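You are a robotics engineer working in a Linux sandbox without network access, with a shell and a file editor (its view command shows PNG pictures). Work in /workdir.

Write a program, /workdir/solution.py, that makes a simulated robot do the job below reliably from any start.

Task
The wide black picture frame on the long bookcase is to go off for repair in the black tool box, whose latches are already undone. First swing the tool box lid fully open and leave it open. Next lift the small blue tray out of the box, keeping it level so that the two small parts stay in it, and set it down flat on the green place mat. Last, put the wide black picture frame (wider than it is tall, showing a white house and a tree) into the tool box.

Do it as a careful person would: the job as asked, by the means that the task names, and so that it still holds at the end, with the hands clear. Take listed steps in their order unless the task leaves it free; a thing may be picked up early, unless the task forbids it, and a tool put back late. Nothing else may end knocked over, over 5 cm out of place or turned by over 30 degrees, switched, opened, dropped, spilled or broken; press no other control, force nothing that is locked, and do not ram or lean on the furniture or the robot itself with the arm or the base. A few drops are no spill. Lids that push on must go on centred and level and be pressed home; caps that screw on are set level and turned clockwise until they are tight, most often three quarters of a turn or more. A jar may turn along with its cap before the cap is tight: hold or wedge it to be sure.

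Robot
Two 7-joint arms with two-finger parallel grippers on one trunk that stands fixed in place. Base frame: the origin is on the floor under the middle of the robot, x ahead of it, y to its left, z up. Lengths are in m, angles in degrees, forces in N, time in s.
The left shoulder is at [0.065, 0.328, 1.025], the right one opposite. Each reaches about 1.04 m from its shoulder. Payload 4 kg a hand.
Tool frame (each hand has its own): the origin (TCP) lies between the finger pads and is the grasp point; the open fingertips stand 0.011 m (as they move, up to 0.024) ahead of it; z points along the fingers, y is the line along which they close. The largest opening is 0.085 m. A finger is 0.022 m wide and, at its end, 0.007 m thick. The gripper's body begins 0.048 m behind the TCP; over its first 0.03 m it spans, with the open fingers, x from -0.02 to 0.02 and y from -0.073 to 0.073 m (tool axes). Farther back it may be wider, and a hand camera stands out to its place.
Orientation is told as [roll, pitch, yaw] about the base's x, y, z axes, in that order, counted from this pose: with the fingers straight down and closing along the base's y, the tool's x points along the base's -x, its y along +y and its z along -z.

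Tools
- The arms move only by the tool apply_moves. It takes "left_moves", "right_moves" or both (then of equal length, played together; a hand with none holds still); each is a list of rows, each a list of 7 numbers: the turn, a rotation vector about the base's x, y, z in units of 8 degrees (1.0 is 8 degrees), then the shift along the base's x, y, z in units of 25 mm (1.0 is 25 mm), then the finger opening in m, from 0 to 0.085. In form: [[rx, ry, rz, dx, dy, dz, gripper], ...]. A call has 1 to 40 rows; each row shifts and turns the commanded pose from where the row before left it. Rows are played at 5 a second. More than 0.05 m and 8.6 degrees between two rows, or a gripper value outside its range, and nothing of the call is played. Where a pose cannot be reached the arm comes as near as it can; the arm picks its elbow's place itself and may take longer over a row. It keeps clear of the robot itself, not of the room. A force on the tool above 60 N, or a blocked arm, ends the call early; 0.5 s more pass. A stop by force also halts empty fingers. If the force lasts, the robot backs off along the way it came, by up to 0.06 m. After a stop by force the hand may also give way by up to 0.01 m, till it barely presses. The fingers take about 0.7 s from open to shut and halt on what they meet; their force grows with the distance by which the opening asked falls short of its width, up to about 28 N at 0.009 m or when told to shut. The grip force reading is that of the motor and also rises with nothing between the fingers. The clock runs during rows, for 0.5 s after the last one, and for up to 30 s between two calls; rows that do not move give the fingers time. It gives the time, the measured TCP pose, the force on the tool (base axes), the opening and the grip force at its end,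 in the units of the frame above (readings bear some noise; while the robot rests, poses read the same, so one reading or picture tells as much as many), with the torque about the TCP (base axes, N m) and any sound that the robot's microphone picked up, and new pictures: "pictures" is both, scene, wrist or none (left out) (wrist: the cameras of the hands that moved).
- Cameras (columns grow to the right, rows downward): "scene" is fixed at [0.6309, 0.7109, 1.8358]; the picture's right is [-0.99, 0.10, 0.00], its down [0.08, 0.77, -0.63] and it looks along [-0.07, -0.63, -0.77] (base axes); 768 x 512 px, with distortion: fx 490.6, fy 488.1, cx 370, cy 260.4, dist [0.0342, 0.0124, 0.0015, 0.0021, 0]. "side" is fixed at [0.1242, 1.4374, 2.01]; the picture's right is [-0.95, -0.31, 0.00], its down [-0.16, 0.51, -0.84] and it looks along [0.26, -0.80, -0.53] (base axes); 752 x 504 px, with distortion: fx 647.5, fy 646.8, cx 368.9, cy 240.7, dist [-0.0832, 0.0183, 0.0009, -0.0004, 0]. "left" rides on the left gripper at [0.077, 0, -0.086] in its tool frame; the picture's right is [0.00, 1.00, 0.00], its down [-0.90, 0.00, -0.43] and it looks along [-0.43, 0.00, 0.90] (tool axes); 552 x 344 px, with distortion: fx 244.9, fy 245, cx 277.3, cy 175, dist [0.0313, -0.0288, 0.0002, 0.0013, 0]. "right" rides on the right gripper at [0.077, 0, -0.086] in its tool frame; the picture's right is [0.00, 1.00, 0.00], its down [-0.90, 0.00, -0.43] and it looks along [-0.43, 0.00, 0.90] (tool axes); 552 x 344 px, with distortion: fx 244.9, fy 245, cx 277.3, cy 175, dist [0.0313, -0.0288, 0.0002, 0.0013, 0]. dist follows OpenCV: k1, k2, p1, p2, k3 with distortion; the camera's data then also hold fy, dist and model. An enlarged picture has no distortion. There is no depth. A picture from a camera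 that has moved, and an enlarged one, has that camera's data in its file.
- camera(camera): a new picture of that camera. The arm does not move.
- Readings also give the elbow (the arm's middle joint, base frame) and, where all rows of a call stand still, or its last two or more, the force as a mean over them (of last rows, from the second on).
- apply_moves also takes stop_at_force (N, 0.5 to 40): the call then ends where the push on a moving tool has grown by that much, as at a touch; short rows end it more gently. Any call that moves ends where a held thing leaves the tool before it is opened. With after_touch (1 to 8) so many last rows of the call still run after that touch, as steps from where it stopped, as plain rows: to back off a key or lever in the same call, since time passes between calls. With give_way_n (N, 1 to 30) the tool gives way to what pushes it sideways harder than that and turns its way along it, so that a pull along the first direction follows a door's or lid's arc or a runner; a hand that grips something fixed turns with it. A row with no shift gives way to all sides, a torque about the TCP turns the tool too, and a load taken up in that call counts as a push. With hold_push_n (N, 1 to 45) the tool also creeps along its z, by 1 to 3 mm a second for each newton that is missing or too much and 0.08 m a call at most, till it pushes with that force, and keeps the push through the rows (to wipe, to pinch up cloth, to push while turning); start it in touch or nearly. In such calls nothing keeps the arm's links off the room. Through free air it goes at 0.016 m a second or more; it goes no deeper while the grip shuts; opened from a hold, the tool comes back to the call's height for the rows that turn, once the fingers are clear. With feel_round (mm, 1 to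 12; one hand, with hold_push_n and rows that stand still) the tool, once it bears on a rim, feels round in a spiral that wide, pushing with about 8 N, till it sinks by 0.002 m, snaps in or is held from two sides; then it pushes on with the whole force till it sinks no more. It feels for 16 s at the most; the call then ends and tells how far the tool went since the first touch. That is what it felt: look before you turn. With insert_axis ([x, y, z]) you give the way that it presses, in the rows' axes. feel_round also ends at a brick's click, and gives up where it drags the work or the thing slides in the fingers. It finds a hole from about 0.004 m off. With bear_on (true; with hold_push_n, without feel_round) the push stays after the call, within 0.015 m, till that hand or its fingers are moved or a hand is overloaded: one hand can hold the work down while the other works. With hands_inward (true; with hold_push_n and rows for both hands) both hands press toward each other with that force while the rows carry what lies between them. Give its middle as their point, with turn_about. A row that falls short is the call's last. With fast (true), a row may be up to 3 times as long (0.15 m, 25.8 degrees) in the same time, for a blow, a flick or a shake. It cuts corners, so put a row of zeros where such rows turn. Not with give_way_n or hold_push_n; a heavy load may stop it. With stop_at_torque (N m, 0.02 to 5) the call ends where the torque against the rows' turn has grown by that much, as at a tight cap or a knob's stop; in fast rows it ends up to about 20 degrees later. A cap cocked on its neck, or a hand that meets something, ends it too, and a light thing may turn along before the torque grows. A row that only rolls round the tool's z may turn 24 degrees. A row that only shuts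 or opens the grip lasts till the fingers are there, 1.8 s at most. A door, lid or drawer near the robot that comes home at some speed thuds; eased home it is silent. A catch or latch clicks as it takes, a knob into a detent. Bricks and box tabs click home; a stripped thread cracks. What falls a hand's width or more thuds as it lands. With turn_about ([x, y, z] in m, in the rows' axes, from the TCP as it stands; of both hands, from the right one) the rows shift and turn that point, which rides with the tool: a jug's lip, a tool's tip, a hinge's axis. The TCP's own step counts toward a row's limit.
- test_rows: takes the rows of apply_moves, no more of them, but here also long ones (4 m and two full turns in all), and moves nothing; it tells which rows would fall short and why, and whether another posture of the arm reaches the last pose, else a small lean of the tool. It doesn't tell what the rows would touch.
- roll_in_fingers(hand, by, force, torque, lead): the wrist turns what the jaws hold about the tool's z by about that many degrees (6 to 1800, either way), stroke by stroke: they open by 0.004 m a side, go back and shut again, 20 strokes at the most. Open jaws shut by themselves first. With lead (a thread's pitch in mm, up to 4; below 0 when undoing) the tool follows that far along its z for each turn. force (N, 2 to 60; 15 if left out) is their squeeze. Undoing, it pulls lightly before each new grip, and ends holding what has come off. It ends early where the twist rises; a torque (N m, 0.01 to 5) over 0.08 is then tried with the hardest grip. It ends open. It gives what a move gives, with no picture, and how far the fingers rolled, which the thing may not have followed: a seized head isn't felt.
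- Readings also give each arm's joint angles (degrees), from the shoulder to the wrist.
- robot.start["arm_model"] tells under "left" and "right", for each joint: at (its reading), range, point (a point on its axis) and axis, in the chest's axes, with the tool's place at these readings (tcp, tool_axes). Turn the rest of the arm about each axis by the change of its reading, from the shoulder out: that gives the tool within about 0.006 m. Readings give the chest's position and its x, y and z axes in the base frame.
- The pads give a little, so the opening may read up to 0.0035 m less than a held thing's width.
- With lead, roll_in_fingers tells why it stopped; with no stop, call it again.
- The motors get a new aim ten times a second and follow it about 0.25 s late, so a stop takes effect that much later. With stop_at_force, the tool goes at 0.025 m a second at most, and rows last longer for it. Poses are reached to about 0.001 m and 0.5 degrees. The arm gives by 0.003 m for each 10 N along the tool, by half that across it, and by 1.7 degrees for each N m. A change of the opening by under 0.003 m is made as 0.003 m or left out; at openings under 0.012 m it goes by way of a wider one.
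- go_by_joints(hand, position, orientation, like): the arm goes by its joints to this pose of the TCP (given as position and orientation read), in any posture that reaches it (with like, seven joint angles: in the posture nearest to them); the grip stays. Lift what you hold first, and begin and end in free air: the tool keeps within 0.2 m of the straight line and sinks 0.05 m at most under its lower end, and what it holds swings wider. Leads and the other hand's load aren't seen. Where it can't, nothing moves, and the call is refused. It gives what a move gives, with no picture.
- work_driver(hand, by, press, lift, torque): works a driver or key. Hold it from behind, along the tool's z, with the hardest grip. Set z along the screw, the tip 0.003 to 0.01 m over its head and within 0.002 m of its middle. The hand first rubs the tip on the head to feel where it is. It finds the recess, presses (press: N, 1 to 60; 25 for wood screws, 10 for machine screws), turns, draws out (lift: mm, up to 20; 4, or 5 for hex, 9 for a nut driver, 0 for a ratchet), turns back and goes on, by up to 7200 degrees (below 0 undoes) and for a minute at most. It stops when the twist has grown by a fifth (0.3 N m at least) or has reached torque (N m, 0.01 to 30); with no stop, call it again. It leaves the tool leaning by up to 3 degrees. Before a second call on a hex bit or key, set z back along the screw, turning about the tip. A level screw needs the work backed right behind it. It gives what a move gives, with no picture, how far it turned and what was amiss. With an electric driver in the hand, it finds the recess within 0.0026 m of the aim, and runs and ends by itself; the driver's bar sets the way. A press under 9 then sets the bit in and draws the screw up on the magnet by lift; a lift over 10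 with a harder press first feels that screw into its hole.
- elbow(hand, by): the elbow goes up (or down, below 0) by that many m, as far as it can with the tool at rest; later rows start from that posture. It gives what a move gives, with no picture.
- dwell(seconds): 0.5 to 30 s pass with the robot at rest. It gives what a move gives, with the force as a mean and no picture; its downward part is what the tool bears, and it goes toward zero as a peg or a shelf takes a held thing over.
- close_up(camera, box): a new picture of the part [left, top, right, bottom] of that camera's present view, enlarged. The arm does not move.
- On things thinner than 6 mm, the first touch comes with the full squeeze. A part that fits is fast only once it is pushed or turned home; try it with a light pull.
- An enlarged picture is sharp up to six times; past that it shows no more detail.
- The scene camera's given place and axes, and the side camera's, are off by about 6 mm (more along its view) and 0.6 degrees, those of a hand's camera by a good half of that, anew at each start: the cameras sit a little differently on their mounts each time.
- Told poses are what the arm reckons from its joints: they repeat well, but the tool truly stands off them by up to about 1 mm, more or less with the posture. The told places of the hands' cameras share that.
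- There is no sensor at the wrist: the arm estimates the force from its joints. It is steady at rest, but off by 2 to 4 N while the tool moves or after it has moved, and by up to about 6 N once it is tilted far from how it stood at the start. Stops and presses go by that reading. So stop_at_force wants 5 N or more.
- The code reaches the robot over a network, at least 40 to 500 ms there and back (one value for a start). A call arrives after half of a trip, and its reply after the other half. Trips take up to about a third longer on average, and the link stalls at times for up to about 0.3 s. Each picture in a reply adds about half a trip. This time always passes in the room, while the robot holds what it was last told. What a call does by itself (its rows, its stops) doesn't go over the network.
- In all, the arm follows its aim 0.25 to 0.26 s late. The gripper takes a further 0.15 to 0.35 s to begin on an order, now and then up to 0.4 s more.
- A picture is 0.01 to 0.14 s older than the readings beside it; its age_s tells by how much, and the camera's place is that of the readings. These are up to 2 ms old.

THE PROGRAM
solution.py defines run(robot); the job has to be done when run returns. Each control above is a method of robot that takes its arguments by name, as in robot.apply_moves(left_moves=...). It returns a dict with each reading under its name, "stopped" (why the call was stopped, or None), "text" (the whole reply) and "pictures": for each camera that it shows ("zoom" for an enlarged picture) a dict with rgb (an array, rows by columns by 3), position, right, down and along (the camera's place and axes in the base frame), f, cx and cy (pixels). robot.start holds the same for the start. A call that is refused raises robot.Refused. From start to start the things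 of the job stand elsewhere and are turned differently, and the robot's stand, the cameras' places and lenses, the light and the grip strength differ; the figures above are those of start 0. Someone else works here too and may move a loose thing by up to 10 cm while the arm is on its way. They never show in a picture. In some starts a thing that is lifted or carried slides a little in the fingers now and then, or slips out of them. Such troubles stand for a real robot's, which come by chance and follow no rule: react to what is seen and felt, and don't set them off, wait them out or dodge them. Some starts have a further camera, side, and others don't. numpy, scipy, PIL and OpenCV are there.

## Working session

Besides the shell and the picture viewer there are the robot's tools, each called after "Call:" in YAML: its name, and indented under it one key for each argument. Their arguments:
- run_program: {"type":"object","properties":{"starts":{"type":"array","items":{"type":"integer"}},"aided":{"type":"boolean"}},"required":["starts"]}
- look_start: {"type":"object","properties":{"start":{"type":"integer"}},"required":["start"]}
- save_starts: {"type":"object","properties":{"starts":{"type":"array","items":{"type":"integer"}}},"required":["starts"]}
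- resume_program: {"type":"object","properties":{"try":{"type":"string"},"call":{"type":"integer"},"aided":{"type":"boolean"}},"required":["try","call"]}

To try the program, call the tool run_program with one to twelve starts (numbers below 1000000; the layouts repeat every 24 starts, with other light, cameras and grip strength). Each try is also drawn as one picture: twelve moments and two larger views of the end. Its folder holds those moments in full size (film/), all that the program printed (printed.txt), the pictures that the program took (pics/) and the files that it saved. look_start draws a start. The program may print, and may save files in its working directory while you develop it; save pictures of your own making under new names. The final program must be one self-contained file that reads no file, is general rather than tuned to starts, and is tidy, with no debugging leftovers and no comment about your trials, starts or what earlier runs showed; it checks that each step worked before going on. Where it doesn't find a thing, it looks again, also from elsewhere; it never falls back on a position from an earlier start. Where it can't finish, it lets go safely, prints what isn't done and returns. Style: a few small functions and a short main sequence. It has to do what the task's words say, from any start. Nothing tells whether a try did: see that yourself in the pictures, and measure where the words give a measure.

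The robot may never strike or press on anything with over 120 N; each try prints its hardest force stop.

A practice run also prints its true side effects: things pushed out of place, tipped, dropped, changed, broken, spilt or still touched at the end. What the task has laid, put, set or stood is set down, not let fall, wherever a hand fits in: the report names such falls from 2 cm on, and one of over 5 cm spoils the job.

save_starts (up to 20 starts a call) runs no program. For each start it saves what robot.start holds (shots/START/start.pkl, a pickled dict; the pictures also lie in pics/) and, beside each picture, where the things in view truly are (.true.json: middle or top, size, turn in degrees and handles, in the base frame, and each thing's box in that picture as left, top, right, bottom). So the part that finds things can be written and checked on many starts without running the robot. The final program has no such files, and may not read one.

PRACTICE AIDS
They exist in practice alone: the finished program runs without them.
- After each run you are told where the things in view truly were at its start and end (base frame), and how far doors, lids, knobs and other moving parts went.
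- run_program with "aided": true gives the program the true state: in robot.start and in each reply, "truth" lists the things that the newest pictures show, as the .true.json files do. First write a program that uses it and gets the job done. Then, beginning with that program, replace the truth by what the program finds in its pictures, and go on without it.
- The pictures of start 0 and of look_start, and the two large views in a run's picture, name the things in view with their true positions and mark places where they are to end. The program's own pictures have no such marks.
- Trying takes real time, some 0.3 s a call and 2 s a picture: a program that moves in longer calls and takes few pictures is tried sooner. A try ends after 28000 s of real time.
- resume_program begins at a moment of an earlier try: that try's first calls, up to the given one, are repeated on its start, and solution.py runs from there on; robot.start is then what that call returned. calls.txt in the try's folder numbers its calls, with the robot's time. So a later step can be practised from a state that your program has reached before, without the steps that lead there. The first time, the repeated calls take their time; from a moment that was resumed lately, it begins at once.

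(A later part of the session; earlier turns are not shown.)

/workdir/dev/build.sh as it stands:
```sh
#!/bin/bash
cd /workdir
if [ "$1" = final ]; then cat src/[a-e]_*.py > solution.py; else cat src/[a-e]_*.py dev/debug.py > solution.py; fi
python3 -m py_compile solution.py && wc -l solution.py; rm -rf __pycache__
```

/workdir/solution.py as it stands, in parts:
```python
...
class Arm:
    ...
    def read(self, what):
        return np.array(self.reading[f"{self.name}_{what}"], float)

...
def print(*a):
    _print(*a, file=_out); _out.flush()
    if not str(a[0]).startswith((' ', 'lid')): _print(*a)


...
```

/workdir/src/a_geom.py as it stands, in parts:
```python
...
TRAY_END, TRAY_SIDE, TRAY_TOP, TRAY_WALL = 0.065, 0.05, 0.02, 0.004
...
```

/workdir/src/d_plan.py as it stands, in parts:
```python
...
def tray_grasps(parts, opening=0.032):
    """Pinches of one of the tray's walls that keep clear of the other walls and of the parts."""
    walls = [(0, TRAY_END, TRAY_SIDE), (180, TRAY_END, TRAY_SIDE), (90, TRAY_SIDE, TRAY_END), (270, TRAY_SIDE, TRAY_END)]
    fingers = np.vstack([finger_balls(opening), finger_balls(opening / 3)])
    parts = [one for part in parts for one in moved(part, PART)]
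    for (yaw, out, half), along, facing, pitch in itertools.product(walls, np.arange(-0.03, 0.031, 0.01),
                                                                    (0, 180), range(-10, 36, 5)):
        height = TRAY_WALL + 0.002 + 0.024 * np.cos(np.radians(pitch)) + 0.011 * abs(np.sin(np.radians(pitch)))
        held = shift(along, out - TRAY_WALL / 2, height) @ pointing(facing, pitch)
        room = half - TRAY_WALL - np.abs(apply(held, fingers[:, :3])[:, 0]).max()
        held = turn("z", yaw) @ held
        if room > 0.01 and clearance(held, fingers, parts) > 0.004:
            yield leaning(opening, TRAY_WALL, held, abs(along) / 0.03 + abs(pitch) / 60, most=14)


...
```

```bash
cd /workdir && cat src/e_steps.py; cat dev/debug.py
```

```text
# ---------------------------------------------------------------- the job

class Cell:
    """The robot's arms and cameras, where the box was last seen, and what could not be done."""

    def __init__(self, robot):
        self.robot = robot
        self.arms = [Arm(robot, name) for name in HANDS]
        self.cameras = list(robot.start["pictures"])
        self.box = None
        self.frame_postures = [STANDING]
        self.doubted = []
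        self.undone = []

    def look(self, *cameras):
        balls = np.vstack([arm.balls() for arm in self.arms])
        return [View(self.robot.camera(camera=name)["pictures"][name], balls) for name in cameras or self.cameras]

    def nearest(self, pose):
        return min(self.arms, key=lambda arm: apart(pose, shift(*arm.shoulder)))

    def rest(self):
        for arm in self.arms:
            arm.rest()

    def find(self, what, locate, least):
        """Look for a thing; where it is not seen, turn the hands' cameras to either side and look again."""
        for azimuth in (None, -30, 30):
            if azimuth:
                self.rest()
                for arm in self.arms:
                    arm.move([arm.ready(azimuth=azimuth)])
            pose, match = locate(self.look())
            if match > least:
                return pose
        raise Trouble(f"the {what} was not found")

    def stands_open(self):
        """Whether the lid is seen open; if so, and the box has been shifted, note its new place."""
        views = self.look()
        seen = Model(opened_box(np.eye(4)), DARK, 8000).refine(self.box, views, 0.016)
        if lid_angle(views, seen) < 75:
            return False
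        if apart(self.box, seen) > 0.018:
            self.box = seen
        return True

    def confirm(self, what, model, views, pose, leeway):
        """The thing's pose as close views have it, if it still is about where it was."""
        seen = model.refine(pose, views, leeway / 4)
        if model.match(seen, views)[0] > 0.15 and near(seen, pose, leeway, 600 * leeway):
            return seen
        # Glare can spoil a close view; it is overruled once a new search has found the thing in the same place.
        if model.match(pose, views)[0] > 0.8 or any(near(pose, other, 0.015, 12) for other in self.doubted):
            return pose
        self.doubted.append(pose)
        raise Trouble(f"the {what} is not where it was")


def straddle_lip(arm, box, stance):
    """Lower the open fingers past the lip's ends, farther to one side if a finger lands on it."""
    for sideways in (0, 0.009, -0.009):
        guess = box @ shift(y=sideways)
        goal = lip_pose(guess, 0, stance)
        arm.move([shift(z=0.025) @ goal], GENTLE)
        arm.touch(goal, force=8.0)
        if arm.pose[2, 3] < goal[2, 3] + 0.004:
            return guess
    raise Trouble("the fingers did not get past the lid's lip")


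def pinch_lip(arm, box, stance):
    """Try the fingers step by step to find the lip's front edge, then pinch it; tells where the box truly is."""
    def finds_lip(guess):
        arm.grip(WIDE)
        arm.move([lip_pose(guess, 0, stance)], GENTLE)
        arm.grip(LIP_WIDTH - 0.01)
        return arm.holds(LIP_WIDTH)

    on_lip = finds_lip(box)
    for _ in range(5):
        if arm.holds(LIP_WIDTH):        # the hand has given way toward the lip's middle
            box = box @ shift(y=(inverse(box) @ arm.pose)[1, 3])
        box = box @ shift(-0.004 if on_lip else 0.004)
        if finds_lip(box) != on_lip:
            box = box @ shift(0.0115 if on_lip else 0.0075)
            if finds_lip(box):
                return box
    raise Trouble("the lid's lip was missed")


def open_lid(cell):
    if cell.box is not None and cell.stands_open():
        return
    box = cell.find("tool box", locate_box, 0.5)
    arm = cell.nearest(box)
    arm.move([arm.ready(box)])
    model = Model(SHUT_BOX, DARK, 20000)
    cell.box = model.refine(box, cell.look())
    hover = first_that_works(arm, lid_plans(arm, cell.box), "lid").way[0]
    stance = inverse(cell.box) @ hover
    stance[:3, 3] = 0
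    arm.move([hover])
    farther_off = [name for name in cell.cameras if name != arm.name]
    cell.confirm("tool box", model, cell.look(*farther_off), cell.box, 0.03)
    try:
        cell.box = pinch_lip(arm, straddle_lip(arm, cell.box, stance), stance)
        arm.move([lip_pose(cell.box, angle, stance) for angle in np.arange(2.5, OPEN + 1, 2.5)], GENTLE)
    finally:
        arm.grip(WIDE)
    arm.rest()
    if not cell.stands_open():
        raise Trouble("the lid did not stay open")


def approach(cell, arm, what, model, sift, plans, pose):
    """Hover over a thing, plan again with what is seen from there, and come astride it; gives the plan."""
    def hover():
        plan = first_that_works(arm, plans(pose), what)
        arm.opening = plan.opening
        arm.move(plan.way[:1])
        return plan

    hover()
    pose = cell.confirm(what, model, sift(cell.look(), cell.box), pose, 0.03)
    plan = hover()
    arm.move(plan.way[1:2], GENTLE, stop_at_force=12.0)
    cell.confirm(what, model, sift(cell.look(arm.name), cell.box), pose, 0.015)
    arm.move(plan.way[2:3], CREEP)
    return plan


def set_down(arm, goal):
    """Lower the load till it bears; tells whether that was near the goal. The load may have slid a little."""
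    arm.touch(shift(z=0.03) @ goal, GENTLE)
    height = np.inf
    while height - 0.004 > arm.pose[2, 3] > goal[2, 3] + 0.004:
        height = arm.pose[2, 3]
        arm.touch(shift(z=-0.008) @ goal)
    return apart(goal, arm.pose) < 0.035


def carry(arm, what, plan):
    """Shut the fingers, follow the plan's way and let go at its end; after trouble the load is put back."""
    def check_hold(fault):
        if not arm.holds(plan.width):
            raise Trouble(f"the {what} {fault}")

    way = plan.way[2:]
    arm.grip(0.0)
    try:
        check_hold("was missed")
        arm.move(way[1:-1], BRISK)
        check_hold("slipped out")
        if not set_down(arm, way[-1]):
            raise Trouble(f"the {what} met something on its way down")
        check_hold("slipped out")
    except Trouble:
        if arm.holds(plan.width):
            come = fill_in(way)
            back = [*come[apart(arm.pose, come).argmin():0:-1], shift(z=0.03) @ way[0]]
            arm.play(arm.rows(back, GENTLE), stop_at_force=15.0)
            set_down(arm, way[0])
        raise
    finally:
        arm.grip(plan.opening)


def move_tray(cell):
    open_lid(cell)
    mat = cell.find("mat", lambda views: locate_mat(views, cell.box), 0.25)
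    arm = cell.nearest(between(cell.box, mat, 0.3))
    arm.move([arm.ready(cell.box)])
    tray = cell.find("tray", lambda views: locate_tray(views, cell.box), 0.3)
    if not on_mat(tray, mat):
        def plans(pose):
            parts = locate_parts(over_rim(cell.look(arm.name), cell.box), pose)
            return tray_plans(arm, cell.box, pose, parts, mat)

        carry(arm, "tray", approach(cell, arm, "tray", Model(TRAY, BLUE, 3000), over_rim, plans, tray))
        arm.rest()
        views = cell.look()
        tray, match = locate_tray(views, cell.box)
        if match < 0.3 or not on_mat(tray, locate_mat(views, cell.box)[0]):
            raise Trouble("the tray is not seen on the mat")
    arm.move([arm.ready(tray)])
    if len(locate_parts(cell.look(arm.name), tray)) < 2:
        cell.undone.append("keep both small parts in the tray")


def frame_in_box(cell):
    """Look into the box from two places; gives the frame's pose there, or None."""
    arm, views = cell.nearest(cell.box), []
    cell.rest()
    azimuth = heading(cell.box[:2, 3] - arm.shoulder[:2])
    for pose in (arm.ready(cell.box), placed(*cell.box[:2, 3], azimuth, 1.21) @ shift(-0.16) @ pointing(0, 36)):
        arm.move([pose])
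        views += cell.look(arm.name)
    arm.rest()
    frame, match = locate_frame_inside(views, cell.box)
    return frame if match > 0.1 else None


def find_frame(cell):
    """The frame's pose, and how to follow it. It stands at first; later it may have fallen, also into the box."""
    postures, cell.frame_postures = cell.frame_postures, POSTURES
    frame = frame_in_box(cell) if postures is POSTURES else None
    if frame is not None:
        return frame, Model(OUTLINE, outline_colours, 5000), against_box
    frame = cell.find("frame", lambda views: locate_frame(views, cell.box, postures), 0.1)
    return frame, Model(FRAME, frame_colours, 5000), on_top


def stow_frame(cell):
    def plans(pose):
        return frame_plans(arm, cell.box, pose)

    open_lid(cell)
    frame, model, sift = find_frame(cell)
    cell.rest()
    arm = cell.nearest(frame)
    arm.move([arm.ready(frame)])
    carry(arm, "frame", approach(cell, arm, "frame", model, sift, plans, frame))
    if frame_in_box(cell) is None:
        raise Trouble("the frame is not seen in the box")


def attempt(cell, step, tries=7):
    """Do a step, and after trouble clear the hands and do it again; tells whether it got done."""
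    for _ in range(tries):
        try:
            cell.rest()
            step(cell)
            return True
        except (Trouble, cell.robot.Refused) as trouble:
            print(f"{step.__name__}: {trouble}")
    return False


def run(robot):
    cell = Cell(robot)
    steps = {"open the lid": open_lid, "set the tray on the mat": move_tray, "put the frame in the box": stow_frame}
    for number, step in enumerate(steps.values()):
        if not attempt(cell, step):
            cell.undone += list(steps)[number:]
            break
    if not attempt(cell, Cell.rest):
        cell.undone.append("clear the hands")
    print("Not done: " + "; ".join(cell.undone) if cell.undone else "Done.")


# ================================================================ development only
import pickle, time, traceback
np.set_printoptions(suppress=True, precision=1, linewidth=220)
TRUE = {}
LOG = []
_out = open('log.txt', 'w')
_print = print


def print(*a):
    _print(*a, file=_out); _out.flush()
    if not str(a[0]).startswith((' ', 'lid')): _print(*a)


def _true(things):
    for t in things or []:
        if t['name'] == 'tool box lid':
            a = heading(t['axis']) - 90
            TRUE['box'] = placed(t['pivot'][0], t['pivot'][1], a) @ shift(-0.106); TRUE['lid'] = t['now']
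        if t['name'] == 'cork place mat': TRUE['mat'] = placed(*t['centre'][:2], t['yaw'] + 90)
        if t['name'] == 'label dish': TRUE['tray'] = placed(*t['centre'][:2], t['yaw'] + 90, t['foot_top_z'][0])
        if t['name'] == 'picture frame' and abs(t['size'][0] - 0.172) < .002:
            TRUE['frame'] = placed(*t['centre'][:2], t['yaw'], t['foot_top_z'][0]) if t['tilt'] < 60 else placed(*t['centre'][:2], t['yaw']) @ shift(0, -0.01) @ FACE_DOWN


def _err(name, a, sym=360):
    s = '%s at %s yaw %.1f' % (name, (a[:3, 3] * 1000).round(), heading(a[:2, 0]))
    if name == 'frame': s += ' posture %d' % [p is posture_of(a) for p in POSTURES].index(True)
    if name in TRUE:
        b = TRUE[name]; d = heading(a[:2, 0]) - heading(b[:2, 0])
        s += ' ERR %s' % np.r_[(a[:3, 3] - b[:3, 3]) * 1000, (d + sym / 2) % sym - sym / 2]
    return s


class _Spy:
    def __init__(s, robot):
        s._r = robot; s.start = robot.start; s.Refused = robot.Refused; s.n = 0
        _true(robot.start.get('truth')); LOG.append(('start', {}, robot.start))

    def __getattr__(s, name):
        f = getattr(s._r, name)

        def call(**k):
            s.n += 1
            rows = k.get('left_moves') or k.get('right_moves')
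            spy = name == 'apply_moves' and 'truth' in s.start and rows[-1][6] == 0.0
            if spy: k['pictures'] = 'wrist'
            try:
                r = f(**k)
            except s._r.Refused as e:
                print('  #%d %s REFUSED %s' % (s.n, name, e)); raise
            _true(r.get('truth')); LOG.append((name, k, r))
            if name == 'test_rows':
                if any('short' in key for key in r): print('  #%d test %s' % (s.n, r['text'][:150]))
            elif name in ('camera', 'close_up'):
                if 'truth' in r and LOG[-2][0] != 'camera': print('  #%d look' % s.n, [(t['name'][:9], t['centre'], t.get('tilt', t.get('now'))) for t in r['truth'] if t['name'] in ('label dish', 'tool box lid') or t['name'] == 'picture frame' and abs(t['size'][0] - 0.172) < .002])
            else:
                h = k.get('hand') or ('left' if 'left_moves' in k else 'right')
                extra = {a: b for a, b in k.items() if 'moves' not in a and a not in ('hand', 'position', 'orientation', 'like')}
                print('  #%d %s t%.0f n%d p%s o%s F%s op%.1f q%s %s %s %s' % (
                    s.n, h[0], r['time'], len(k.get(h + '_moves', [])), np.array(r[h + '_position']) * 1000, np.array(r[h + '_orientation']).round().astype(int),
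                    np.array(r[h + '_contact_force']), r[h + '_opening'] * 1000, np.array(r[h + '_joint angles']).round().astype(int),
                    extra or '', (r['stopped'] or '')[:70], [(a, b) for a, b in r.items() if 'sound' in a or 'heard' in a] or ''))
                if spy: print('      held', [(t['name'][:9], ((np.array(t['centre']) - r[h + '_position']) * 1000).round().tolist(), t.get('tilt')) for t in r['truth'] if t['name'] in ('label dish', 'picture frame') and np.linalg.norm(np.array(t['centre']) - r[h + '_position']) < 0.2])
            return r
        return call


def _watch(fn, name, sym):
    def call(*a, **k):
        t = time.process_time(); r = fn(*a, **k)
        print(' *', _err(name, r[0], sym), 'match %.2f' % r[1], '%.1fs' % (time.process_time() - t)); return r
    return call


locate_box = _watch(locate_box, 'box', 360)
locate_mat = _watch(locate_mat, 'mat', 180)
locate_tray = _watch(locate_tray, 'tray', 180)
locate_frame = _watch(locate_frame, 'frame', 360)
locate_frame_inside = _watch(locate_frame_inside, 'frame', 360)
_la = lid_angle
lid_angle = lambda *a: (lambda r: (print(' * lid', r, TRUE.get('lid')), r)[1])(_la(*a))
Cell.__setattr__ = lambda s, k, v: (object.__setattr__(s, k, v), k == 'box' and v is not None and print(' * cell', _err('box', v)))[0]
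_confirm = Cell.confirm


def confirm(cell, what, model, views, pose, leeway):
    seen = model.refine(pose, views, leeway / 4)
    print(' * confirm', _err(what.split()[-1], seen, 180 if what == 'tray' else 360), 'match %.2f moved %.0f mm %.0f deg' % (model.match(seen, views)[0], 1000 * apart(seen, pose), swing(seen, pose)))
    return _confirm(cell, what, model, views, pose, leeway)


Cell.confirm = confirm


_lp = locate_parts
locate_parts = lambda *a: (lambda r: (print(' * parts', [(p[:2, 3] * 1000).round().tolist() for p in r]), r)[1])(_lp(*a))
_run = run


def run(robot):
    try:
        _run(_Spy(robot))
    except Exception:
        print(traceback.format_exc())
    finally:
        pickle.dump(LOG, open('log.pkl', 'wb'))
```

```bash
cd /workdir && cp -r src old/src_v5 && awk 'length>120{print FILENAME": "FNR": "length}' src/*.py; dev/build.sh final; python3 - <<'E'
import ast,re,collections
s=open('solution.py').read()
t=ast.parse(s)
names=collections.Counter(re.findall(r'[A-Za-z_][A-Za-z_0-9]*',s))
print([n for n,c in names.items() if c==1 and any(isinstance(x,(ast.FunctionDef,ast.ClassDef)) and x.name==n or isinstance(x,ast.Name) and x.id==n and isinstance(x.ctx,ast.Store) for x in ast.walk(t))])
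E
python3 -m pyflakes solution.py 2>&1 | head; ls runs | tail -20
```

```text
src/d_plan.py: 120: 121
1002 solution.py
['run']
python3.13: No module named pyflakes
023_start131
023_start133
024_start134
024_start135
024_start136
024_start137
024_start140
024_start145
024_start147
024_start149
024_start151
024_start152
024_start154
024_start156
025_start152
026_start152
027_start152
028_start152
029_start152
030_start154
```

```bash
cd /workdir && python3 - <<'E'
p='src/d_plan.py'
s=open(p).read()
old="""    walls = [(0, TRAY_END, TRAY_SIDE), (180, TRAY_END, TRAY_SIDE), (90, TRAY_SIDE, TRAY_END), (270, TRAY_SIDE, TRAY_END)]
"""
new="""    walls = [(yaw, TRAY_END, TRAY_SIDE) for yaw in (0, 180)] + [(yaw, TRAY_SIDE, TRAY_END) for yaw in (90, 270)]
"""
assert old in s
open(p,'w').write(s.replace(old,new))
E
awk 'length>120{print FILENAME": "FNR": "length}' src/*.py; dev/build.sh final
```

```text
1002 solution.py
```

Call:
run_program:
  starts: [157,158,159,160,161,162,163,164,165,166,167,168]
  aided: false

```text
start 157: the program ran to its end; ended at 279 s after 127 calls; force stops 0; side effects: none; picture: runs/031_start157/film.png
truly, at the start (base frame, m): tool box lid middle [0.627, 0.01, 1.095], turned to -0.0 degrees (shut 0.0, open 100.0); cork place mat middle [0.63, 0.34, 0.931], turned -90.0 degrees; picture frame middle [0.727, -0.3, 1.002], turned 156.0 degrees; tool box left latch middle [0.497, 0.122, 1.02], turned to 90.0 degrees (shut 0.0, open 90.0); tool box right latch middle [0.497, -0.102, 1.02], turned to 90.0 degrees (shut 0.0, open 90.0); picture frame middle [0.625, 0.549, 0.99], turned -104.0 degrees; disc case middle [0.577, 0.327, 0.812], turned -90.0 degrees; disc case middle [0.58, 0.351, 0.812], turned -90.0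 degrees; disc case middle [0.578, 0.291, 0.812], turned -90.0 degrees; disc case middle [0.585, 0.339, 0.812], turned -90.0 degrees; disc case middle [0.585, 0.315, 0.812], turned -90.0 degrees; disc case middle [0.583, 0.303, 0.812], turned -90.0 degrees; disc case middle [0.586, 0.279, 0.812], turned -90.0 degrees; disc case middle [0.582, 0.267, 0.812], turned -90.0 degrees; disc case middle [0.579, 0.255, 0.812], turned -90.0 degrees; disc case middle [0.581, 0.243, 0.812], turned -90.0 degrees
truly, at the end (base frame, m): tool box lid middle [0.797, 0.01, 1.153], turned to 100.0 degrees (shut 0.0, open 100.0); label dish middle [0.625, 0.348, 0.943], turned 1.0 degrees; cork place mat middle [0.63, 0.34, 0.931], turned -90.0 degrees; picture frame middle [0.631, -0.04, 1.006], turned -120.0 degrees; gig box top [0.631, 0.011, 0.934], turned -90.0 degrees; tool box left latch middle [0.498, 0.123, 1.02], turned to 90.0 degrees (shut 0.0, open 90.0); tool box right latch middle [0.498, -0.101, 1.02], turned to 90.0 degrees (shut 0.0, open 90.0); fader cap middle [0.605, 0.348, 0.943], turned 0.0 degrees; fader cap middle [0.645, 0.348, 0.943], turned 1.0 degrees; picture frame middle [0.625, 0.549, 0.99], turned -104.0 degrees
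truly, parts that move: tool box lid turns from 0 (shut) to 100 (open) degrees: -0 at the start, -0 to 100 on the way, 100 at the end; tool box left latch turns from 0 (shut) to 90 (open) degrees: 90 at the start, 90 to 90 on the way, 90 at the end; tool box right latch turns from 0 (shut) to 90 (open) degrees: 90 at the start, 90 to 90 on the way, 90 at the end
Done.

start 158: the program ran to its end; ended at 241 s after 128 calls; force stops 0; side effects: none; picture: runs/031_start158/film.png
truly, at the start (base frame, m): tool box lid middle [0.677, 0.01, 1.095], turned to -0.0 degrees (shut 0.0, open 100.0); cork place mat middle [0.68, 0.34, 0.931], turned -90.0 degrees; picture frame middle [0.683, -0.334, 1.002], turned -177.0 degrees; tool box left latch middle [0.547, 0.122, 1.02], turned to 90.0 degrees (shut 0.0, open 90.0); tool box right latch middle [0.547, -0.102, 1.02], turned to 90.0 degrees (shut 0.0, open 90.0); picture frame middle [0.675, 0.549, 0.99], turned -104.0 degrees; disc case middle [0.627, 0.327, 0.812], turned -90.0 degrees; disc case middle [0.63, 0.351, 0.812], turned -90.0 degrees; disc case middle [0.628, 0.291, 0.812], turned -90.0 degrees; disc case middle [0.635, 0.339, 0.812], turned -90.0 degrees; disc case middle [0.633, 0.303, 0.812], turned -90.0 degrees; disc case middle [0.635, 0.315, 0.812], turned -90.0 degrees; disc case middle [0.632, 0.267, 0.812], turned -90.0 degrees; disc case middle [0.636, 0.279, 0.812], turned -90.0 degrees; disc case middle [0.629, 0.255, 0.812], turned -90.0 degrees; disc case middle [0.631, 0.243, 0.812], turned -90.0 degrees
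truly, at the end (base frame, m): tool box lid middle [0.847, 0.01, 1.153], turned to 100.0 degrees (shut 0.0, open 100.0); label dish middle [0.678, 0.344, 0.943], turned -15.0 degrees; cork place mat middle [0.68, 0.34, 0.931], turned -90.0 degrees; picture frame middle [0.677, -0.048, 1.006], turned -121.0 degrees; gig box top [0.681, 0.011, 0.934], turned -90.0 degrees; tool box left latch middle [0.549, 0.123, 1.02], turned to 90.0 degrees (shut 0.0, open 90.0); tool box right latch middle [0.548, -0.101, 1.02], turned to 90.0 degrees (shut 0.0, open 90.0); fader cap middle [0.658, 0.349, 0.943], turned -15.0 degrees; fader cap middle [0.697, 0.339, 0.943], turned -15.0 degrees; picture frame middle [0.675, 0.549, 0.99], turned -104.0 degrees
truly, parts that move: tool box lid turns from 0 (shut) to 100 (open) degrees: -0 at the start, -0 to 100 on the way, 100 at the end; tool box left latch turns from 0 (shut) to 90 (open) degrees: 90 at the start, 90 to 90 on the way, 90 at the end; tool box right latch turns from 0 (shut) to 90 (open) degrees: 90 at the start, 90 to 90 on the way, 90 at the end
Done.

start 159: the program ran to its end; ended at 266 s after 126 calls; force stops 0; side effects: none; picture: runs/031_start159/film.png
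truly, at the start (base frame, m): tool box lid middle [0.627, 0.06, 1.095], turned to -0.0 degrees (shut 0.0, open 100.0); cork place mat middle [0.63, 0.39, 0.931], turned -90.0 degrees; picture frame middle [0.58, -0.342, 1.002], turned 164.0 degrees; tool box left latch middle [0.497, 0.172, 1.02], turned to 90.0 degrees (shut 0.0, open 90.0); tool box right latch middle [0.497, -0.052, 1.02], turned to 90.0 degrees (shut 0.0, open 90.0); disc case middle [0.578, 0.341, 0.812], turned -90.0 degrees; disc case middle [0.577, 0.377, 0.812], turned -90.0 degrees; disc case middle [0.579, 0.305, 0.812], turned -90.0 degrees; disc case middle [0.582, 0.317, 0.812], turned -90.0 degrees; disc case middle [0.583, 0.353, 0.812], turned -90.0 degrees; disc case middle [0.581, 0.293, 0.812], turned -90.0 degrees; disc case middle [0.586, 0.329, 0.812], turned -90.0 degrees; disc case middle [0.585, 0.365, 0.812], turned -90.0 degrees; disc case middle [0.579, 0.269, 0.812], turned -90.0 degrees; disc case middle [0.58, 0.401, 0.812], turned -90.0 degrees; disc case middle [0.585, 0.389, 0.812], turned -90.0 degrees
truly, at the end (base frame, m): tool box lid middle [0.796, 0.061, 1.153], turned to 100.0 degrees (shut 0.0, open 100.0); label dish middle [0.627, 0.388, 0.943], turned -1.0 degrees; cork place mat middle [0.63, 0.39, 0.931], turned -90.0 degrees; picture frame middle [0.63, 0.007, 1.006], turned -120.0 degrees; gig box top [0.63, 0.061, 0.934], turned -90.0 degrees; tool box left latch middle [0.498, 0.173, 1.02], turned to 90.0 degrees (shut 0.0, open 90.0); tool box right latch middle [0.497, -0.051, 1.02], turned to 90.0 degrees (shut 0.0, open 90.0); fader cap middle [0.607, 0.388, 0.943], turned 0.0 degrees; fader cap middle [0.646, 0.388, 0.943], turned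 -1.0 degrees; picture frame middle [0.625, 0.599, 0.99], turned -104.0 degrees; tool box middle [0.628, 0.061, 0.994], turned -90.0 degrees
truly, parts that move: tool box lid turns from 0 (shut) to 100 (open) degrees: -0 at the start, -0 to 100 on the way, 100 at the end; tool box left latch turns from 0 (shut) to 90 (open) degrees: 90 at the start, 90 to 90 on the way, 90 at the end; tool box right latch turns from 0 (shut) to 90 (open) degrees: 90 at the start, 90 to 90 on the way, 90 at the end
Done.

start 160: the program ran to its end; ended at 224 s after 120 calls; force stops 0; side effects: none; picture: runs/031_start160/film.png
truly, at the start (base frame, m): tool box lid middle [0.677, 0.01, 1.095], turned to -0.0 degrees (shut 0.0, open 100.0); cork place mat middle [0.68, 0.34, 0.931], turned -90.0 degrees; picture frame middle [0.804, -0.291, 1.002], turned 122.0 degrees; tool box left latch middle [0.547, 0.122, 1.02], turned to 90.0 degrees (shut 0.0, open 90.0); tool box right latch middle [0.547, -0.102, 1.02], turned to 90.0 degrees (shut 0.0, open 90.0); picture frame middle [0.675, 0.549, 0.99], turned -104.0 degrees; disc case middle [0.627, 0.327, 0.812], turned -90.0 degrees; disc case middle [0.63, 0.351, 0.812], turned -90.0 degrees; disc case middle [0.628, 0.291, 0.812], turned -90.0 degrees; disc case middle [0.635, 0.339, 0.812], turned -90.0 degrees; disc case middle [0.633, 0.303, 0.812], turned -90.0 degrees; disc case middle [0.635, 0.315, 0.812], turned -90.0 degrees; disc case middle [0.632, 0.267, 0.812], turned -90.0 degrees; disc case middle [0.636, 0.279, 0.812], turned -90.0 degrees; disc case middle [0.629, 0.255, 0.812], turned -90.0 degrees; disc case middle [0.631, 0.243, 0.812], turned -90.0 degrees
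truly, at the end (base frame, m): tool box lid middle [0.848, 0.009, 1.153], turned to 100.0 degrees (shut 0.0, open 100.0); label dish middle [0.674, 0.325, 0.943], turned -15.0 degrees; cork place mat middle [0.68, 0.34, 0.931], turned -90.0 degrees; picture frame middle [0.68, -0.044, 1.006], turned -121.0 degrees; gig box top [0.682, 0.009, 0.934], turned -90.0 degrees; tool box left latch middle [0.549, 0.121, 1.02], turned to 90.0 degrees (shut 0.0, open 90.0); tool box right latch middle [0.549, -0.103, 1.02], turned to 90.0 degrees (shut 0.0, open 90.0); fader cap middle [0.655, 0.331, 0.943], turned -15.0 degrees; fader cap middle [0.693, 0.32, 0.943], turned -16.0 degrees; picture frame middle [0.675, 0.549, 0.99], turned -104.0 degrees
truly, parts that move: tool box lid turns from 0 (shut) to 100 (open) degrees: -0 at the start, -0 to 100 on the way, 100 at the end; tool box left latch turns from 0 (shut) to 90 (open) degrees: 90 at the start, 90 to 90 on the way, 90 at the end; tool box right latch turns from 0 (shut) to 90 (open) degrees: 90 at the start, 90 to 90 on the way, 90 at the end
Done.

start 161: the program ran to its end; ended at 218 s after 130 calls; force stops 0; side effects: none; picture: runs/031_start161/film.png
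truly, at the start (base frame, m): tool box lid middle [0.627, 0.06, 1.095], turned to -0.0 degrees (shut 0.0, open 100.0); cork place mat middle [0.63, 0.39, 0.931], turned -90.0 degrees; picture frame middle [0.559, -0.321, 1.002], turned 131.0 degrees; tool box left latch middle [0.497, 0.172, 1.02], turned to 90.0 degrees (shut 0.0, open 90.0); tool box right latch middle [0.497, -0.052, 1.02], turned to 90.0 degrees (shut 0.0, open 90.0); disc case middle [0.578, 0.341, 0.812], turned -90.0 degrees; disc case middle [0.577, 0.377, 0.812], turned -90.0 degrees; disc case middle [0.579, 0.305, 0.812], turned -90.0 degrees; disc case middle [0.582, 0.317, 0.812], turned -90.0 degrees; disc case middle [0.583, 0.353, 0.812], turned -90.0 degrees; disc case middle [0.581, 0.293, 0.812], turned -90.0 degrees; disc case middle [0.586, 0.329, 0.812], turned -90.0 degrees; disc case middle [0.585, 0.365, 0.812], turned -90.0 degrees; disc case middle [0.579, 0.269, 0.812], turned -90.0 degrees; disc case middle [0.58, 0.401, 0.812], turned -90.0 degrees; disc case middle [0.585, 0.389, 0.812], turned -90.0 degrees
truly, at the end (base frame, m): tool box lid middle [0.799, 0.06, 1.153], turned to 100.0 degrees (shut 0.0, open 100.0); label dish middle [0.631, 0.389, 0.943], turned 1.0 degrees; cork place mat middle [0.63, 0.39, 0.931], turned -90.0 degrees; picture frame middle [0.626, 0.002, 1.006], turned -120.0 degrees; gig box top [0.633, 0.06, 0.934], turned -90.0 degrees; tool box left latch middle [0.501, 0.172, 1.02], turned to 90.0 degrees (shut 0.0, open 90.0); fader cap middle [0.61, 0.389, 0.943], turned 1.0 degrees; tool box right latch middle [0.5, -0.052, 1.02], turned to 90.0 degrees (shut 0.0, open 90.0); fader cap middle [0.65, 0.389, 0.943], turned 1.0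 degrees; picture frame middle [0.625, 0.599, 0.99], turned -104.0 degrees; tool box middle [0.631, 0.06, 0.994], turned -90.0 degrees
truly, parts that move: tool box lid turns from 0 (shut) to 100 (open) degrees: -0 at the start, -0 to 100 on the way, 100 at the end; tool box left latch turns from 0 (shut) to 90 (open) degrees: 90 at the start, 90 to 90 on the way, 90 at the end; tool box right latch turns from 0 (shut) to 90 (open) degrees: 90 at the start, 90 to 90 on the way, 90 at the end
Done.

start 162: the program ran to its end; ended at 321 s after 160 calls; force stops 0; side effects: none; picture: runs/031_start162/film.png
truly, at the start (base frame, m): tool box lid middle [0.627, 0.01, 1.095], turned to -0.0 degrees (shut 0.0, open 100.0); cork place mat middle [0.63, 0.34, 0.931], turned -90.0 degrees; picture frame middle [0.673, -0.332, 1.002], turned -40.0 degrees; tool box left latch middle [0.497, 0.122, 1.02], turned to 90.0 degrees (shut 0.0, open 90.0); tool box right latch middle [0.497, -0.102, 1.02], turned to 90.0 degrees (shut 0.0, open 90.0); picture frame middle [0.625, 0.549, 0.99], turned -104.0 degrees; disc case middle [0.577, 0.327, 0.812], turned -90.0 degrees; disc case middle [0.58, 0.351, 0.812], turned -90.0 degrees; disc case middle [0.578, 0.291, 0.812], turned -90.0 degrees; disc case middle [0.585, 0.339, 0.812], turned -90.0 degrees; disc case middle [0.585, 0.315, 0.812], turned -90.0 degrees; disc case middle [0.583, 0.303, 0.812], turned -90.0 degrees; disc case middle [0.586, 0.279, 0.812], turned -90.0 degrees; disc case middle [0.582, 0.267, 0.812], turned -90.0 degrees; disc case middle [0.579, 0.255, 0.812], turned -90.0 degrees; disc case middle [0.581, 0.243, 0.812], turned -90.0 degrees
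truly, at the end (base frame, m): tool box lid middle [0.797, 0.009, 1.153], turned to 100.0 degrees (shut 0.0, open 100.0); label dish middle [0.62, 0.343, 0.943], turned 0.0 degrees; cork place mat middle [0.63, 0.34, 0.931], turned -90.0 degrees; picture frame middle [0.628, -0.051, 1.006], turned 69.0 degrees; gig box top [0.632, 0.01, 0.934], turned -90.0 degrees; tool box left latch middle [0.499, 0.123, 1.02], turned to 90.0 degrees (shut 0.0, open 90.0); tool box right latch middle [0.498, -0.101, 1.02], turned to 90.0 degrees (shut 0.0, open 90.0); fader cap middle [0.6, 0.342, 0.943], turned 0.0 degrees; fader cap middle [0.64, 0.342, 0.943], turned 0.0 degrees; picture frame middle [0.625, 0.549, 0.99], turned -104.0 degrees
truly, parts that move: tool box lid turns from 0 (shut) to 100 (open) degrees: -0 at the start, -0 to 100 on the way, 100 at the end; tool box left latch turns from 0 (shut) to 90 (open) degrees: 90 at the start, 90 to 90 on the way, 90 at the end; tool box right latch turns from 0 (shut) to 90 (open) degrees: 90 at the start, 90 to 90 on the way, 90 at the end
stow_frame: the right hand did not get there (stopped in row 8 (right hand): the held thing left the tool; the commanded pose is now the measured one)
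Done.

start 163: the program ran to its end; ended at 235 s after 125 calls; force stops 0; side effects: none; picture: runs/031_start163/film.png
truly, at the start (base frame, m): tool box lid middle [0.677, 0.06, 1.095], turned to -0.0 degrees (shut 0.0, open 100.0); cork place mat middle [0.68, 0.39, 0.931], turned -90.0 degrees; picture frame middle [0.638, -0.253, 1.002], turned -15.0 degrees; tool box left latch middle [0.547, 0.172, 1.02], turned to 90.0 degrees (shut 0.0, open 90.0); tool box right latch middle [0.547, -0.052, 1.02], turned to 90.0 degrees (shut 0.0, open 90.0); disc case middle [0.628, 0.341, 0.812], turned -90.0 degrees; disc case middle [0.627, 0.377, 0.812], turned -90.0 degrees; disc case middle [0.629, 0.305, 0.812], turned -90.0 degrees; disc case middle [0.632, 0.317, 0.812], turned -90.0 degrees; disc case middle [0.633, 0.353, 0.812], turned -90.0 degrees; disc case middle [0.631, 0.293, 0.812], turned -90.0 degrees; disc case middle [0.636, 0.329, 0.812], turned -90.0 degrees; disc case middle [0.635, 0.365, 0.812], turned -90.0 degrees; disc case middle [0.629, 0.269, 0.812], turned -90.0 degrees; disc case middle [0.63, 0.401, 0.812], turned -90.0 degrees; disc case middle [0.628, 0.257, 0.812], turned -90.0 degrees
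truly, at the end (base frame, m): tool box lid middle [0.848, 0.056, 1.153], turned to 100.0 degrees (shut 0.0, open 100.0); label dish middle [0.677, 0.392, 0.943], turned -15.0 degrees; cork place mat middle [0.68, 0.39, 0.931], turned -90.0 degrees; picture frame middle [0.68, 0.002, 1.006], turned 69.0 degrees; gig box top [0.682, 0.059, 0.934], turned -91.0 degrees; tool box left latch middle [0.551, 0.172, 1.02], turned to 90.0 degrees (shut 0.0, open 90.0); tool box right latch middle [0.548, -0.052, 1.02], turned to 90.0 degrees (shut 0.0, open 90.0); fader cap middle [0.657, 0.398, 0.943], turned -15.0 degrees; fader cap middle [0.696, 0.387, 0.943], turned -15.0 degrees
truly, parts that move: tool box lid turns from 0 (shut) to 100 (open) degrees: -0 at the start, -0 to 100 on the way, 100 at the end; tool box left latch turns from 0 (shut) to 90 (open) degrees: 90 at the start, 90 to 90 on the way, 90 at the end; tool box right latch turns from 0 (shut) to 90 (open) degrees: 90 at the start, 90 to 90 on the way, 90 at the end
Done.

start 164: the program ran to its end; ended at 206 s after 128 calls; force stops 0; side effects: none; picture: runs/031_start164/film.png
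truly, at the start (base frame, m): tool box lid middle [0.486, -0.472, 1.095], turned to -0.0 degrees (shut 0.0, open 100.0); cork place mat middle [0.721, -0.24, 0.931], turned -135.0 degrees; picture frame middle [0.194, -0.833, 1.002], turned -47.0 degrees; tool box right latch middle [0.315, -0.459, 1.02], turned to 90.0 degrees (shut 0.0, open 90.0); tape box middle [0.255, -0.695, 0.79], turned -133.0 degrees; disc case middle [0.098, -0.794, 0.812], turned -135.0 degrees; disc case middle [0.088, -0.801, 0.812], turned -135.0 degrees; disc case middle [0.079, -0.809, 0.812], turned -135.0 degrees; tape box middle [0.256, -0.692, 0.774], turned -139.0 degrees; disc case middle [0.063, -0.827, 0.812], turned -135.0 degrees; disc case middle [0.056, -0.837, 0.812], turned -135.0 degrees; disc case middle [0.047, -0.845, 0.812], turned -135.0 degrees; disc case middle [0.038, -0.852, 0.812], turned -135.0 degrees; tool box middle [0.486, -0.472, 0.994], turned -135.0 degrees; disc case middle [0.028, -0.86, 0.812], turned -135.0 degrees; disc case middle [0.014, -0.88, 0.812], turned -135.0 degrees
truly, at the end (base frame, m): tool box lid middle [0.605, -0.591, 1.153], turned to 100.0 degrees (shut 0.0, open 100.0); label dish middle [0.717, -0.245, 0.943], turned -47.0 degrees; cork place mat middle [0.721, -0.24, 0.931], turned -135.0 degrees; picture frame middle [0.502, -0.456, 1.006], turned 45.0 degrees; gig box top [0.487, -0.475, 0.934], turned -135.0 degrees; tool box left latch middle [0.471, -0.302, 1.02], turned to 90.0 degrees (shut 0.0, open 90.0); tool box right latch middle [0.314, -0.461, 1.02], turned to 90.0 degrees (shut 0.0, open 90.0); tool box middle [0.485, -0.473, 0.994], turned -135.0 degrees; fader cap middle [0.704, -0.23, 0.943],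 turned -47.0 degrees
truly, parts that move: tool box lid turns from 0 (shut) to 100 (open) degrees: -0 at the start, -0 to 100 on the way, 100 at the end; tool box right latch turns from 0 (shut) to 90 (open) degrees: 90 at the start, 90 to 90 on the way, 90 at the end; tool box left latch turns from 0 (shut) to 90 (open) degrees: 90 at the start, 90 to 90 on the way, 90 at the end
Done.

start 165: the program ran to its end; ended at 239 s after 122 calls; force stops 0; side effects: none; picture: runs/031_start165/film.png
truly, at the start (base frame, m): tool box lid middle [0.627, 0.06, 1.095], turned to -0.0 degrees (shut 0.0, open 100.0); cork place mat middle [0.63, 0.39, 0.931], turned -90.0 degrees; picture frame middle [0.738, -0.348, 1.002], turned 105.0 degrees; tool box left latch middle [0.497, 0.172, 1.02], turned to 90.0 degrees (shut 0.0, open 90.0); tool box right latch middle [0.497, -0.052, 1.02], turned to 90.0 degrees (shut 0.0, open 90.0); disc case middle [0.578, 0.341, 0.812], turned -90.0 degrees; disc case middle [0.577, 0.377, 0.812], turned -90.0 degrees; disc case middle [0.579, 0.305, 0.812], turned -90.0 degrees; disc case middle [0.582, 0.317, 0.812], turned -90.0 degrees; disc case middle [0.583, 0.353, 0.812], turned -90.0 degrees; disc case middle [0.581, 0.293, 0.812], turned -90.0 degrees; disc case middle [0.586, 0.329, 0.812], turned -90.0 degrees; disc case middle [0.585, 0.365, 0.812], turned -90.0 degrees; disc case middle [0.579, 0.269, 0.812], turned -90.0 degrees; disc case middle [0.58, 0.401, 0.812], turned -90.0 degrees; disc case middle [0.585, 0.389, 0.812], turned -90.0 degrees
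truly, at the end (base frame, m): tool box lid middle [0.802, 0.059, 1.153], turned to 100.0 degrees (shut 0.0, open 100.0); label dish middle [0.627, 0.383, 0.943], turned 0.0 degrees; cork place mat middle [0.63, 0.39, 0.931], turned -90.0 degrees; picture frame middle [0.632, 0.001, 1.006], turned -121.0 degrees; gig box top [0.637, 0.057, 0.934], turned -90.0 degrees; tool box left latch middle [0.503, 0.168, 1.02], turned to 90.0 degrees (shut 0.0, open 90.0); tool box right latch middle [0.505, -0.056, 1.02], turned to 90.0 degrees (shut 0.0, open 90.0); fader cap middle [0.607, 0.383, 0.943], turned 1.0 degrees; fader cap middle [0.647, 0.383, 0.943], turned 0.0 degrees; picture frame middle [0.625, 0.599, 0.99], turned -104.0 degrees
truly, parts that move: tool box lid turns from 0 (shut) to 100 (open) degrees: -0 at the start, -0 to 100 on the way, 100 at the end; tool box left latch turns from 0 (shut) to 90 (open) degrees: 90 at the start, 90 to 90 on the way, 90 at the end; tool box right latch turns from 0 (shut) to 90 (open) degrees: 90 at the start, 90 to 90 on the way, 90 at the end
Done.

start 166: the program ran to its end; ended at 231 s after 125 calls; force stops 0; side effects: none; picture: runs/031_start166/film.png
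truly, at the start (base frame, m): tool box lid middle [0.677, 0.06, 1.095], turned to -0.0 degrees (shut 0.0, open 100.0); cork place mat middle [0.68, 0.39, 0.931], turned -90.0 degrees; picture frame middle [0.76, -0.38, 1.002], turned -14.0 degrees; tool box left latch middle [0.547, 0.172, 1.02], turned to 90.0 degrees (shut 0.0, open 90.0); tool box right latch middle [0.547, -0.052, 1.02], turned to 90.0 degrees (shut 0.0, open 90.0); disc case middle [0.628, 0.341, 0.812], turned -90.0 degrees; disc case middle [0.627, 0.377, 0.812], turned -90.0 degrees; disc case middle [0.629, 0.305, 0.812], turned -90.0 degrees; disc case middle [0.632, 0.317, 0.812], turned -90.0 degrees; disc case middle [0.633, 0.353, 0.812], turned -90.0 degrees; disc case middle [0.631, 0.293, 0.812], turned -90.0 degrees; disc case middle [0.636, 0.329, 0.812], turned -90.0 degrees; disc case middle [0.635, 0.365, 0.812], turned -90.0 degrees; disc case middle [0.629, 0.269, 0.812], turned -90.0 degrees; disc case middle [0.63, 0.401, 0.812], turned -90.0 degrees; disc case middle [0.628, 0.257, 0.812], turned -90.0 degrees
truly, at the end (base frame, m): tool box lid middle [0.846, 0.064, 1.153], turned to 100.0 degrees (shut 0.0, open 100.0); label dish middle [0.675, 0.378, 0.943], turned -15.0 degrees; cork place mat middle [0.68, 0.39, 0.931], turned -90.0 degrees; picture frame middle [0.68, 0.003, 1.006], turned 71.0 degrees; gig box top [0.681, 0.061, 0.934], turned -89.0 degrees; tool box left latch middle [0.546, 0.171, 1.02], turned to 90.0 degrees (shut 0.0, open 90.0); tool box right latch middle [0.55, -0.053, 1.02], turned to 90.0 degrees (shut 0.0, open 90.0); fader cap middle [0.655, 0.384, 0.943], turned -15.0 degrees; fader cap middle [0.694, 0.373, 0.943], turned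 -15.0 degrees
truly, parts that move: tool box lid turns from 0 (shut) to 100 (open) degrees: -0 at the start, -0 to 100 on the way, 100 at the end; tool box left latch turns from 0 (shut) to 90 (open) degrees: 90 at the start, 90 to 90 on the way, 90 at the end; tool box right latch turns from 0 (shut) to 90 (open) degrees: 90 at the start, 90 to 90 on the way, 90 at the end
Done.

start 167: the program ran to its end; ended at 229 s after 125 calls; force stops 0; side effects: none; picture: runs/031_start167/film.png
truly, at the start (base frame, m): tool box lid middle [0.677, 0.06, 1.095], turned to -0.0 degrees (shut 0.0, open 100.0); cork place mat middle [0.68, 0.39, 0.931], turned -90.0 degrees; picture frame middle [0.728, -0.413, 1.002], turned -63.0 degrees; tool box left latch middle [0.547, 0.172, 1.02], turned to 90.0 degrees (shut 0.0, open 90.0); tool box right latch middle [0.547, -0.052, 1.02], turned to 90.0 degrees (shut 0.0, open 90.0); disc case middle [0.628, 0.341, 0.812], turned -90.0 degrees; disc case middle [0.627, 0.377, 0.812], turned -90.0 degrees; disc case middle [0.629, 0.305, 0.812], turned -90.0 degrees; disc case middle [0.632, 0.317, 0.812], turned -90.0 degrees; disc case middle [0.633, 0.353, 0.812], turned -90.0 degrees; disc case middle [0.631, 0.293, 0.812], turned -90.0 degrees; disc case middle [0.636, 0.329, 0.812], turned -90.0 degrees; disc case middle [0.635, 0.365, 0.812], turned -90.0 degrees; disc case middle [0.629, 0.269, 0.812], turned -90.0 degrees; disc case middle [0.63, 0.401, 0.812], turned -90.0 degrees; disc case middle [0.628, 0.257, 0.812], turned -90.0 degrees
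truly, at the end (base frame, m): tool box lid middle [0.849, 0.057, 1.153], turned to 100.0 degrees (shut 0.0, open 100.0); label dish middle [0.676, 0.392, 0.943], turned -15.0 degrees; cork place mat middle [0.68, 0.39, 0.931], turned -90.0 degrees; picture frame middle [0.682, 0.004, 1.006], turned 69.0 degrees; gig box top [0.683, 0.058, 0.934], turned -90.0 degrees; tool box left latch middle [0.551, 0.171, 1.02], turned to 90.0 degrees (shut 0.0, open 90.0); tool box right latch middle [0.55, -0.053, 1.02], turned to 90.0 degrees (shut 0.0, open 90.0); fader cap middle [0.657, 0.397, 0.943], turned -15.0 degrees; fader cap middle [0.695, 0.387, 0.943], turned -15.0 degrees
truly, parts that move: tool box lid turns from 0 (shut) to 100 (open) degrees: -0 at the start, -0 to 100 on the way, 100 at the end; tool box left latch turns from 0 (shut) to 90 (open) degrees: 90 at the start, 90 to 90 on the way, 90 at the end; tool box right latch turns from 0 (shut) to 90 (open) degrees: 90 at the start, 90 to 90 on the way, 90 at the end
Done.

start 168: the program ran to its end; ended at 254 s after 128 calls; force stops 0; side effects: none; picture: runs/031_start168/film.png
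truly, at the start (base frame, m): tool box lid middle [0.677, 0.01, 1.095], turned to -0.0 degrees (shut 0.0, open 100.0); cork place mat middle [0.68, 0.34, 0.931], turned -90.0 degrees; picture frame middle [0.627, -0.374, 1.002], turned 37.0 degrees; tool box left latch middle [0.547, 0.122, 1.02], turned to 90.0 degrees (shut 0.0, open 90.0); tool box right latch middle [0.547, -0.102, 1.02], turned to 90.0 degrees (shut 0.0, open 90.0); picture frame middle [0.675, 0.549, 0.99], turned -104.0 degrees; disc case middle [0.627, 0.327, 0.812], turned -90.0 degrees; disc case middle [0.63, 0.351, 0.812], turned -90.0 degrees; disc case middle [0.628, 0.291, 0.812], turned -90.0 degrees; disc case middle [0.635, 0.339, 0.812], turned -90.0 degrees; disc case middle [0.633, 0.303, 0.812], turned -90.0 degrees; disc case middle [0.635, 0.315, 0.812], turned -90.0 degrees; disc case middle [0.632, 0.267, 0.812], turned -90.0 degrees; disc case middle [0.636, 0.279, 0.812], turned -90.0 degrees; disc case middle [0.629, 0.255, 0.812], turned -90.0 degrees; disc case middle [0.631, 0.243, 0.812], turned -90.0 degrees
truly, at the end (base frame, m): tool box lid middle [0.847, 0.01, 1.153], turned to 100.0 degrees (shut 0.0, open 100.0); label dish middle [0.676, 0.342, 0.943], turned -28.0 degrees; cork place mat middle [0.68, 0.34, 0.931], turned -90.0 degrees; picture frame middle [0.68, -0.049, 1.006], turned 69.0 degrees; gig box top [0.681, 0.01, 0.934], turned -90.0 degrees; tool box left latch middle [0.549, 0.122, 1.02], turned to 90.0 degrees (shut 0.0, open 90.0); tool box right latch middle [0.548, -0.102, 1.02], turned to 90.0 degrees (shut 0.0, open 90.0); fader cap middle [0.658, 0.352, 0.943], turned -28.0 degrees; fader cap middle [0.694, 0.333, 0.943],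 turned -28.0 degrees; picture frame middle [0.675, 0.549, 0.99], turned -104.0 degrees
truly, parts that move: tool box lid turns from 0 (shut) to 100 (open) degrees: -0 at the start, -0 to 100 on the way, 100 at the end; tool box left latch turns from 0 (shut) to 90 (open) degrees: 90 at the start, 90 to 90 on the way, 90 at the end; tool box right latch turns from 0 (shut) to 90 (open) degrees: 90 at the start, 90 to 90 on the way, 90 at the end
Done.
```

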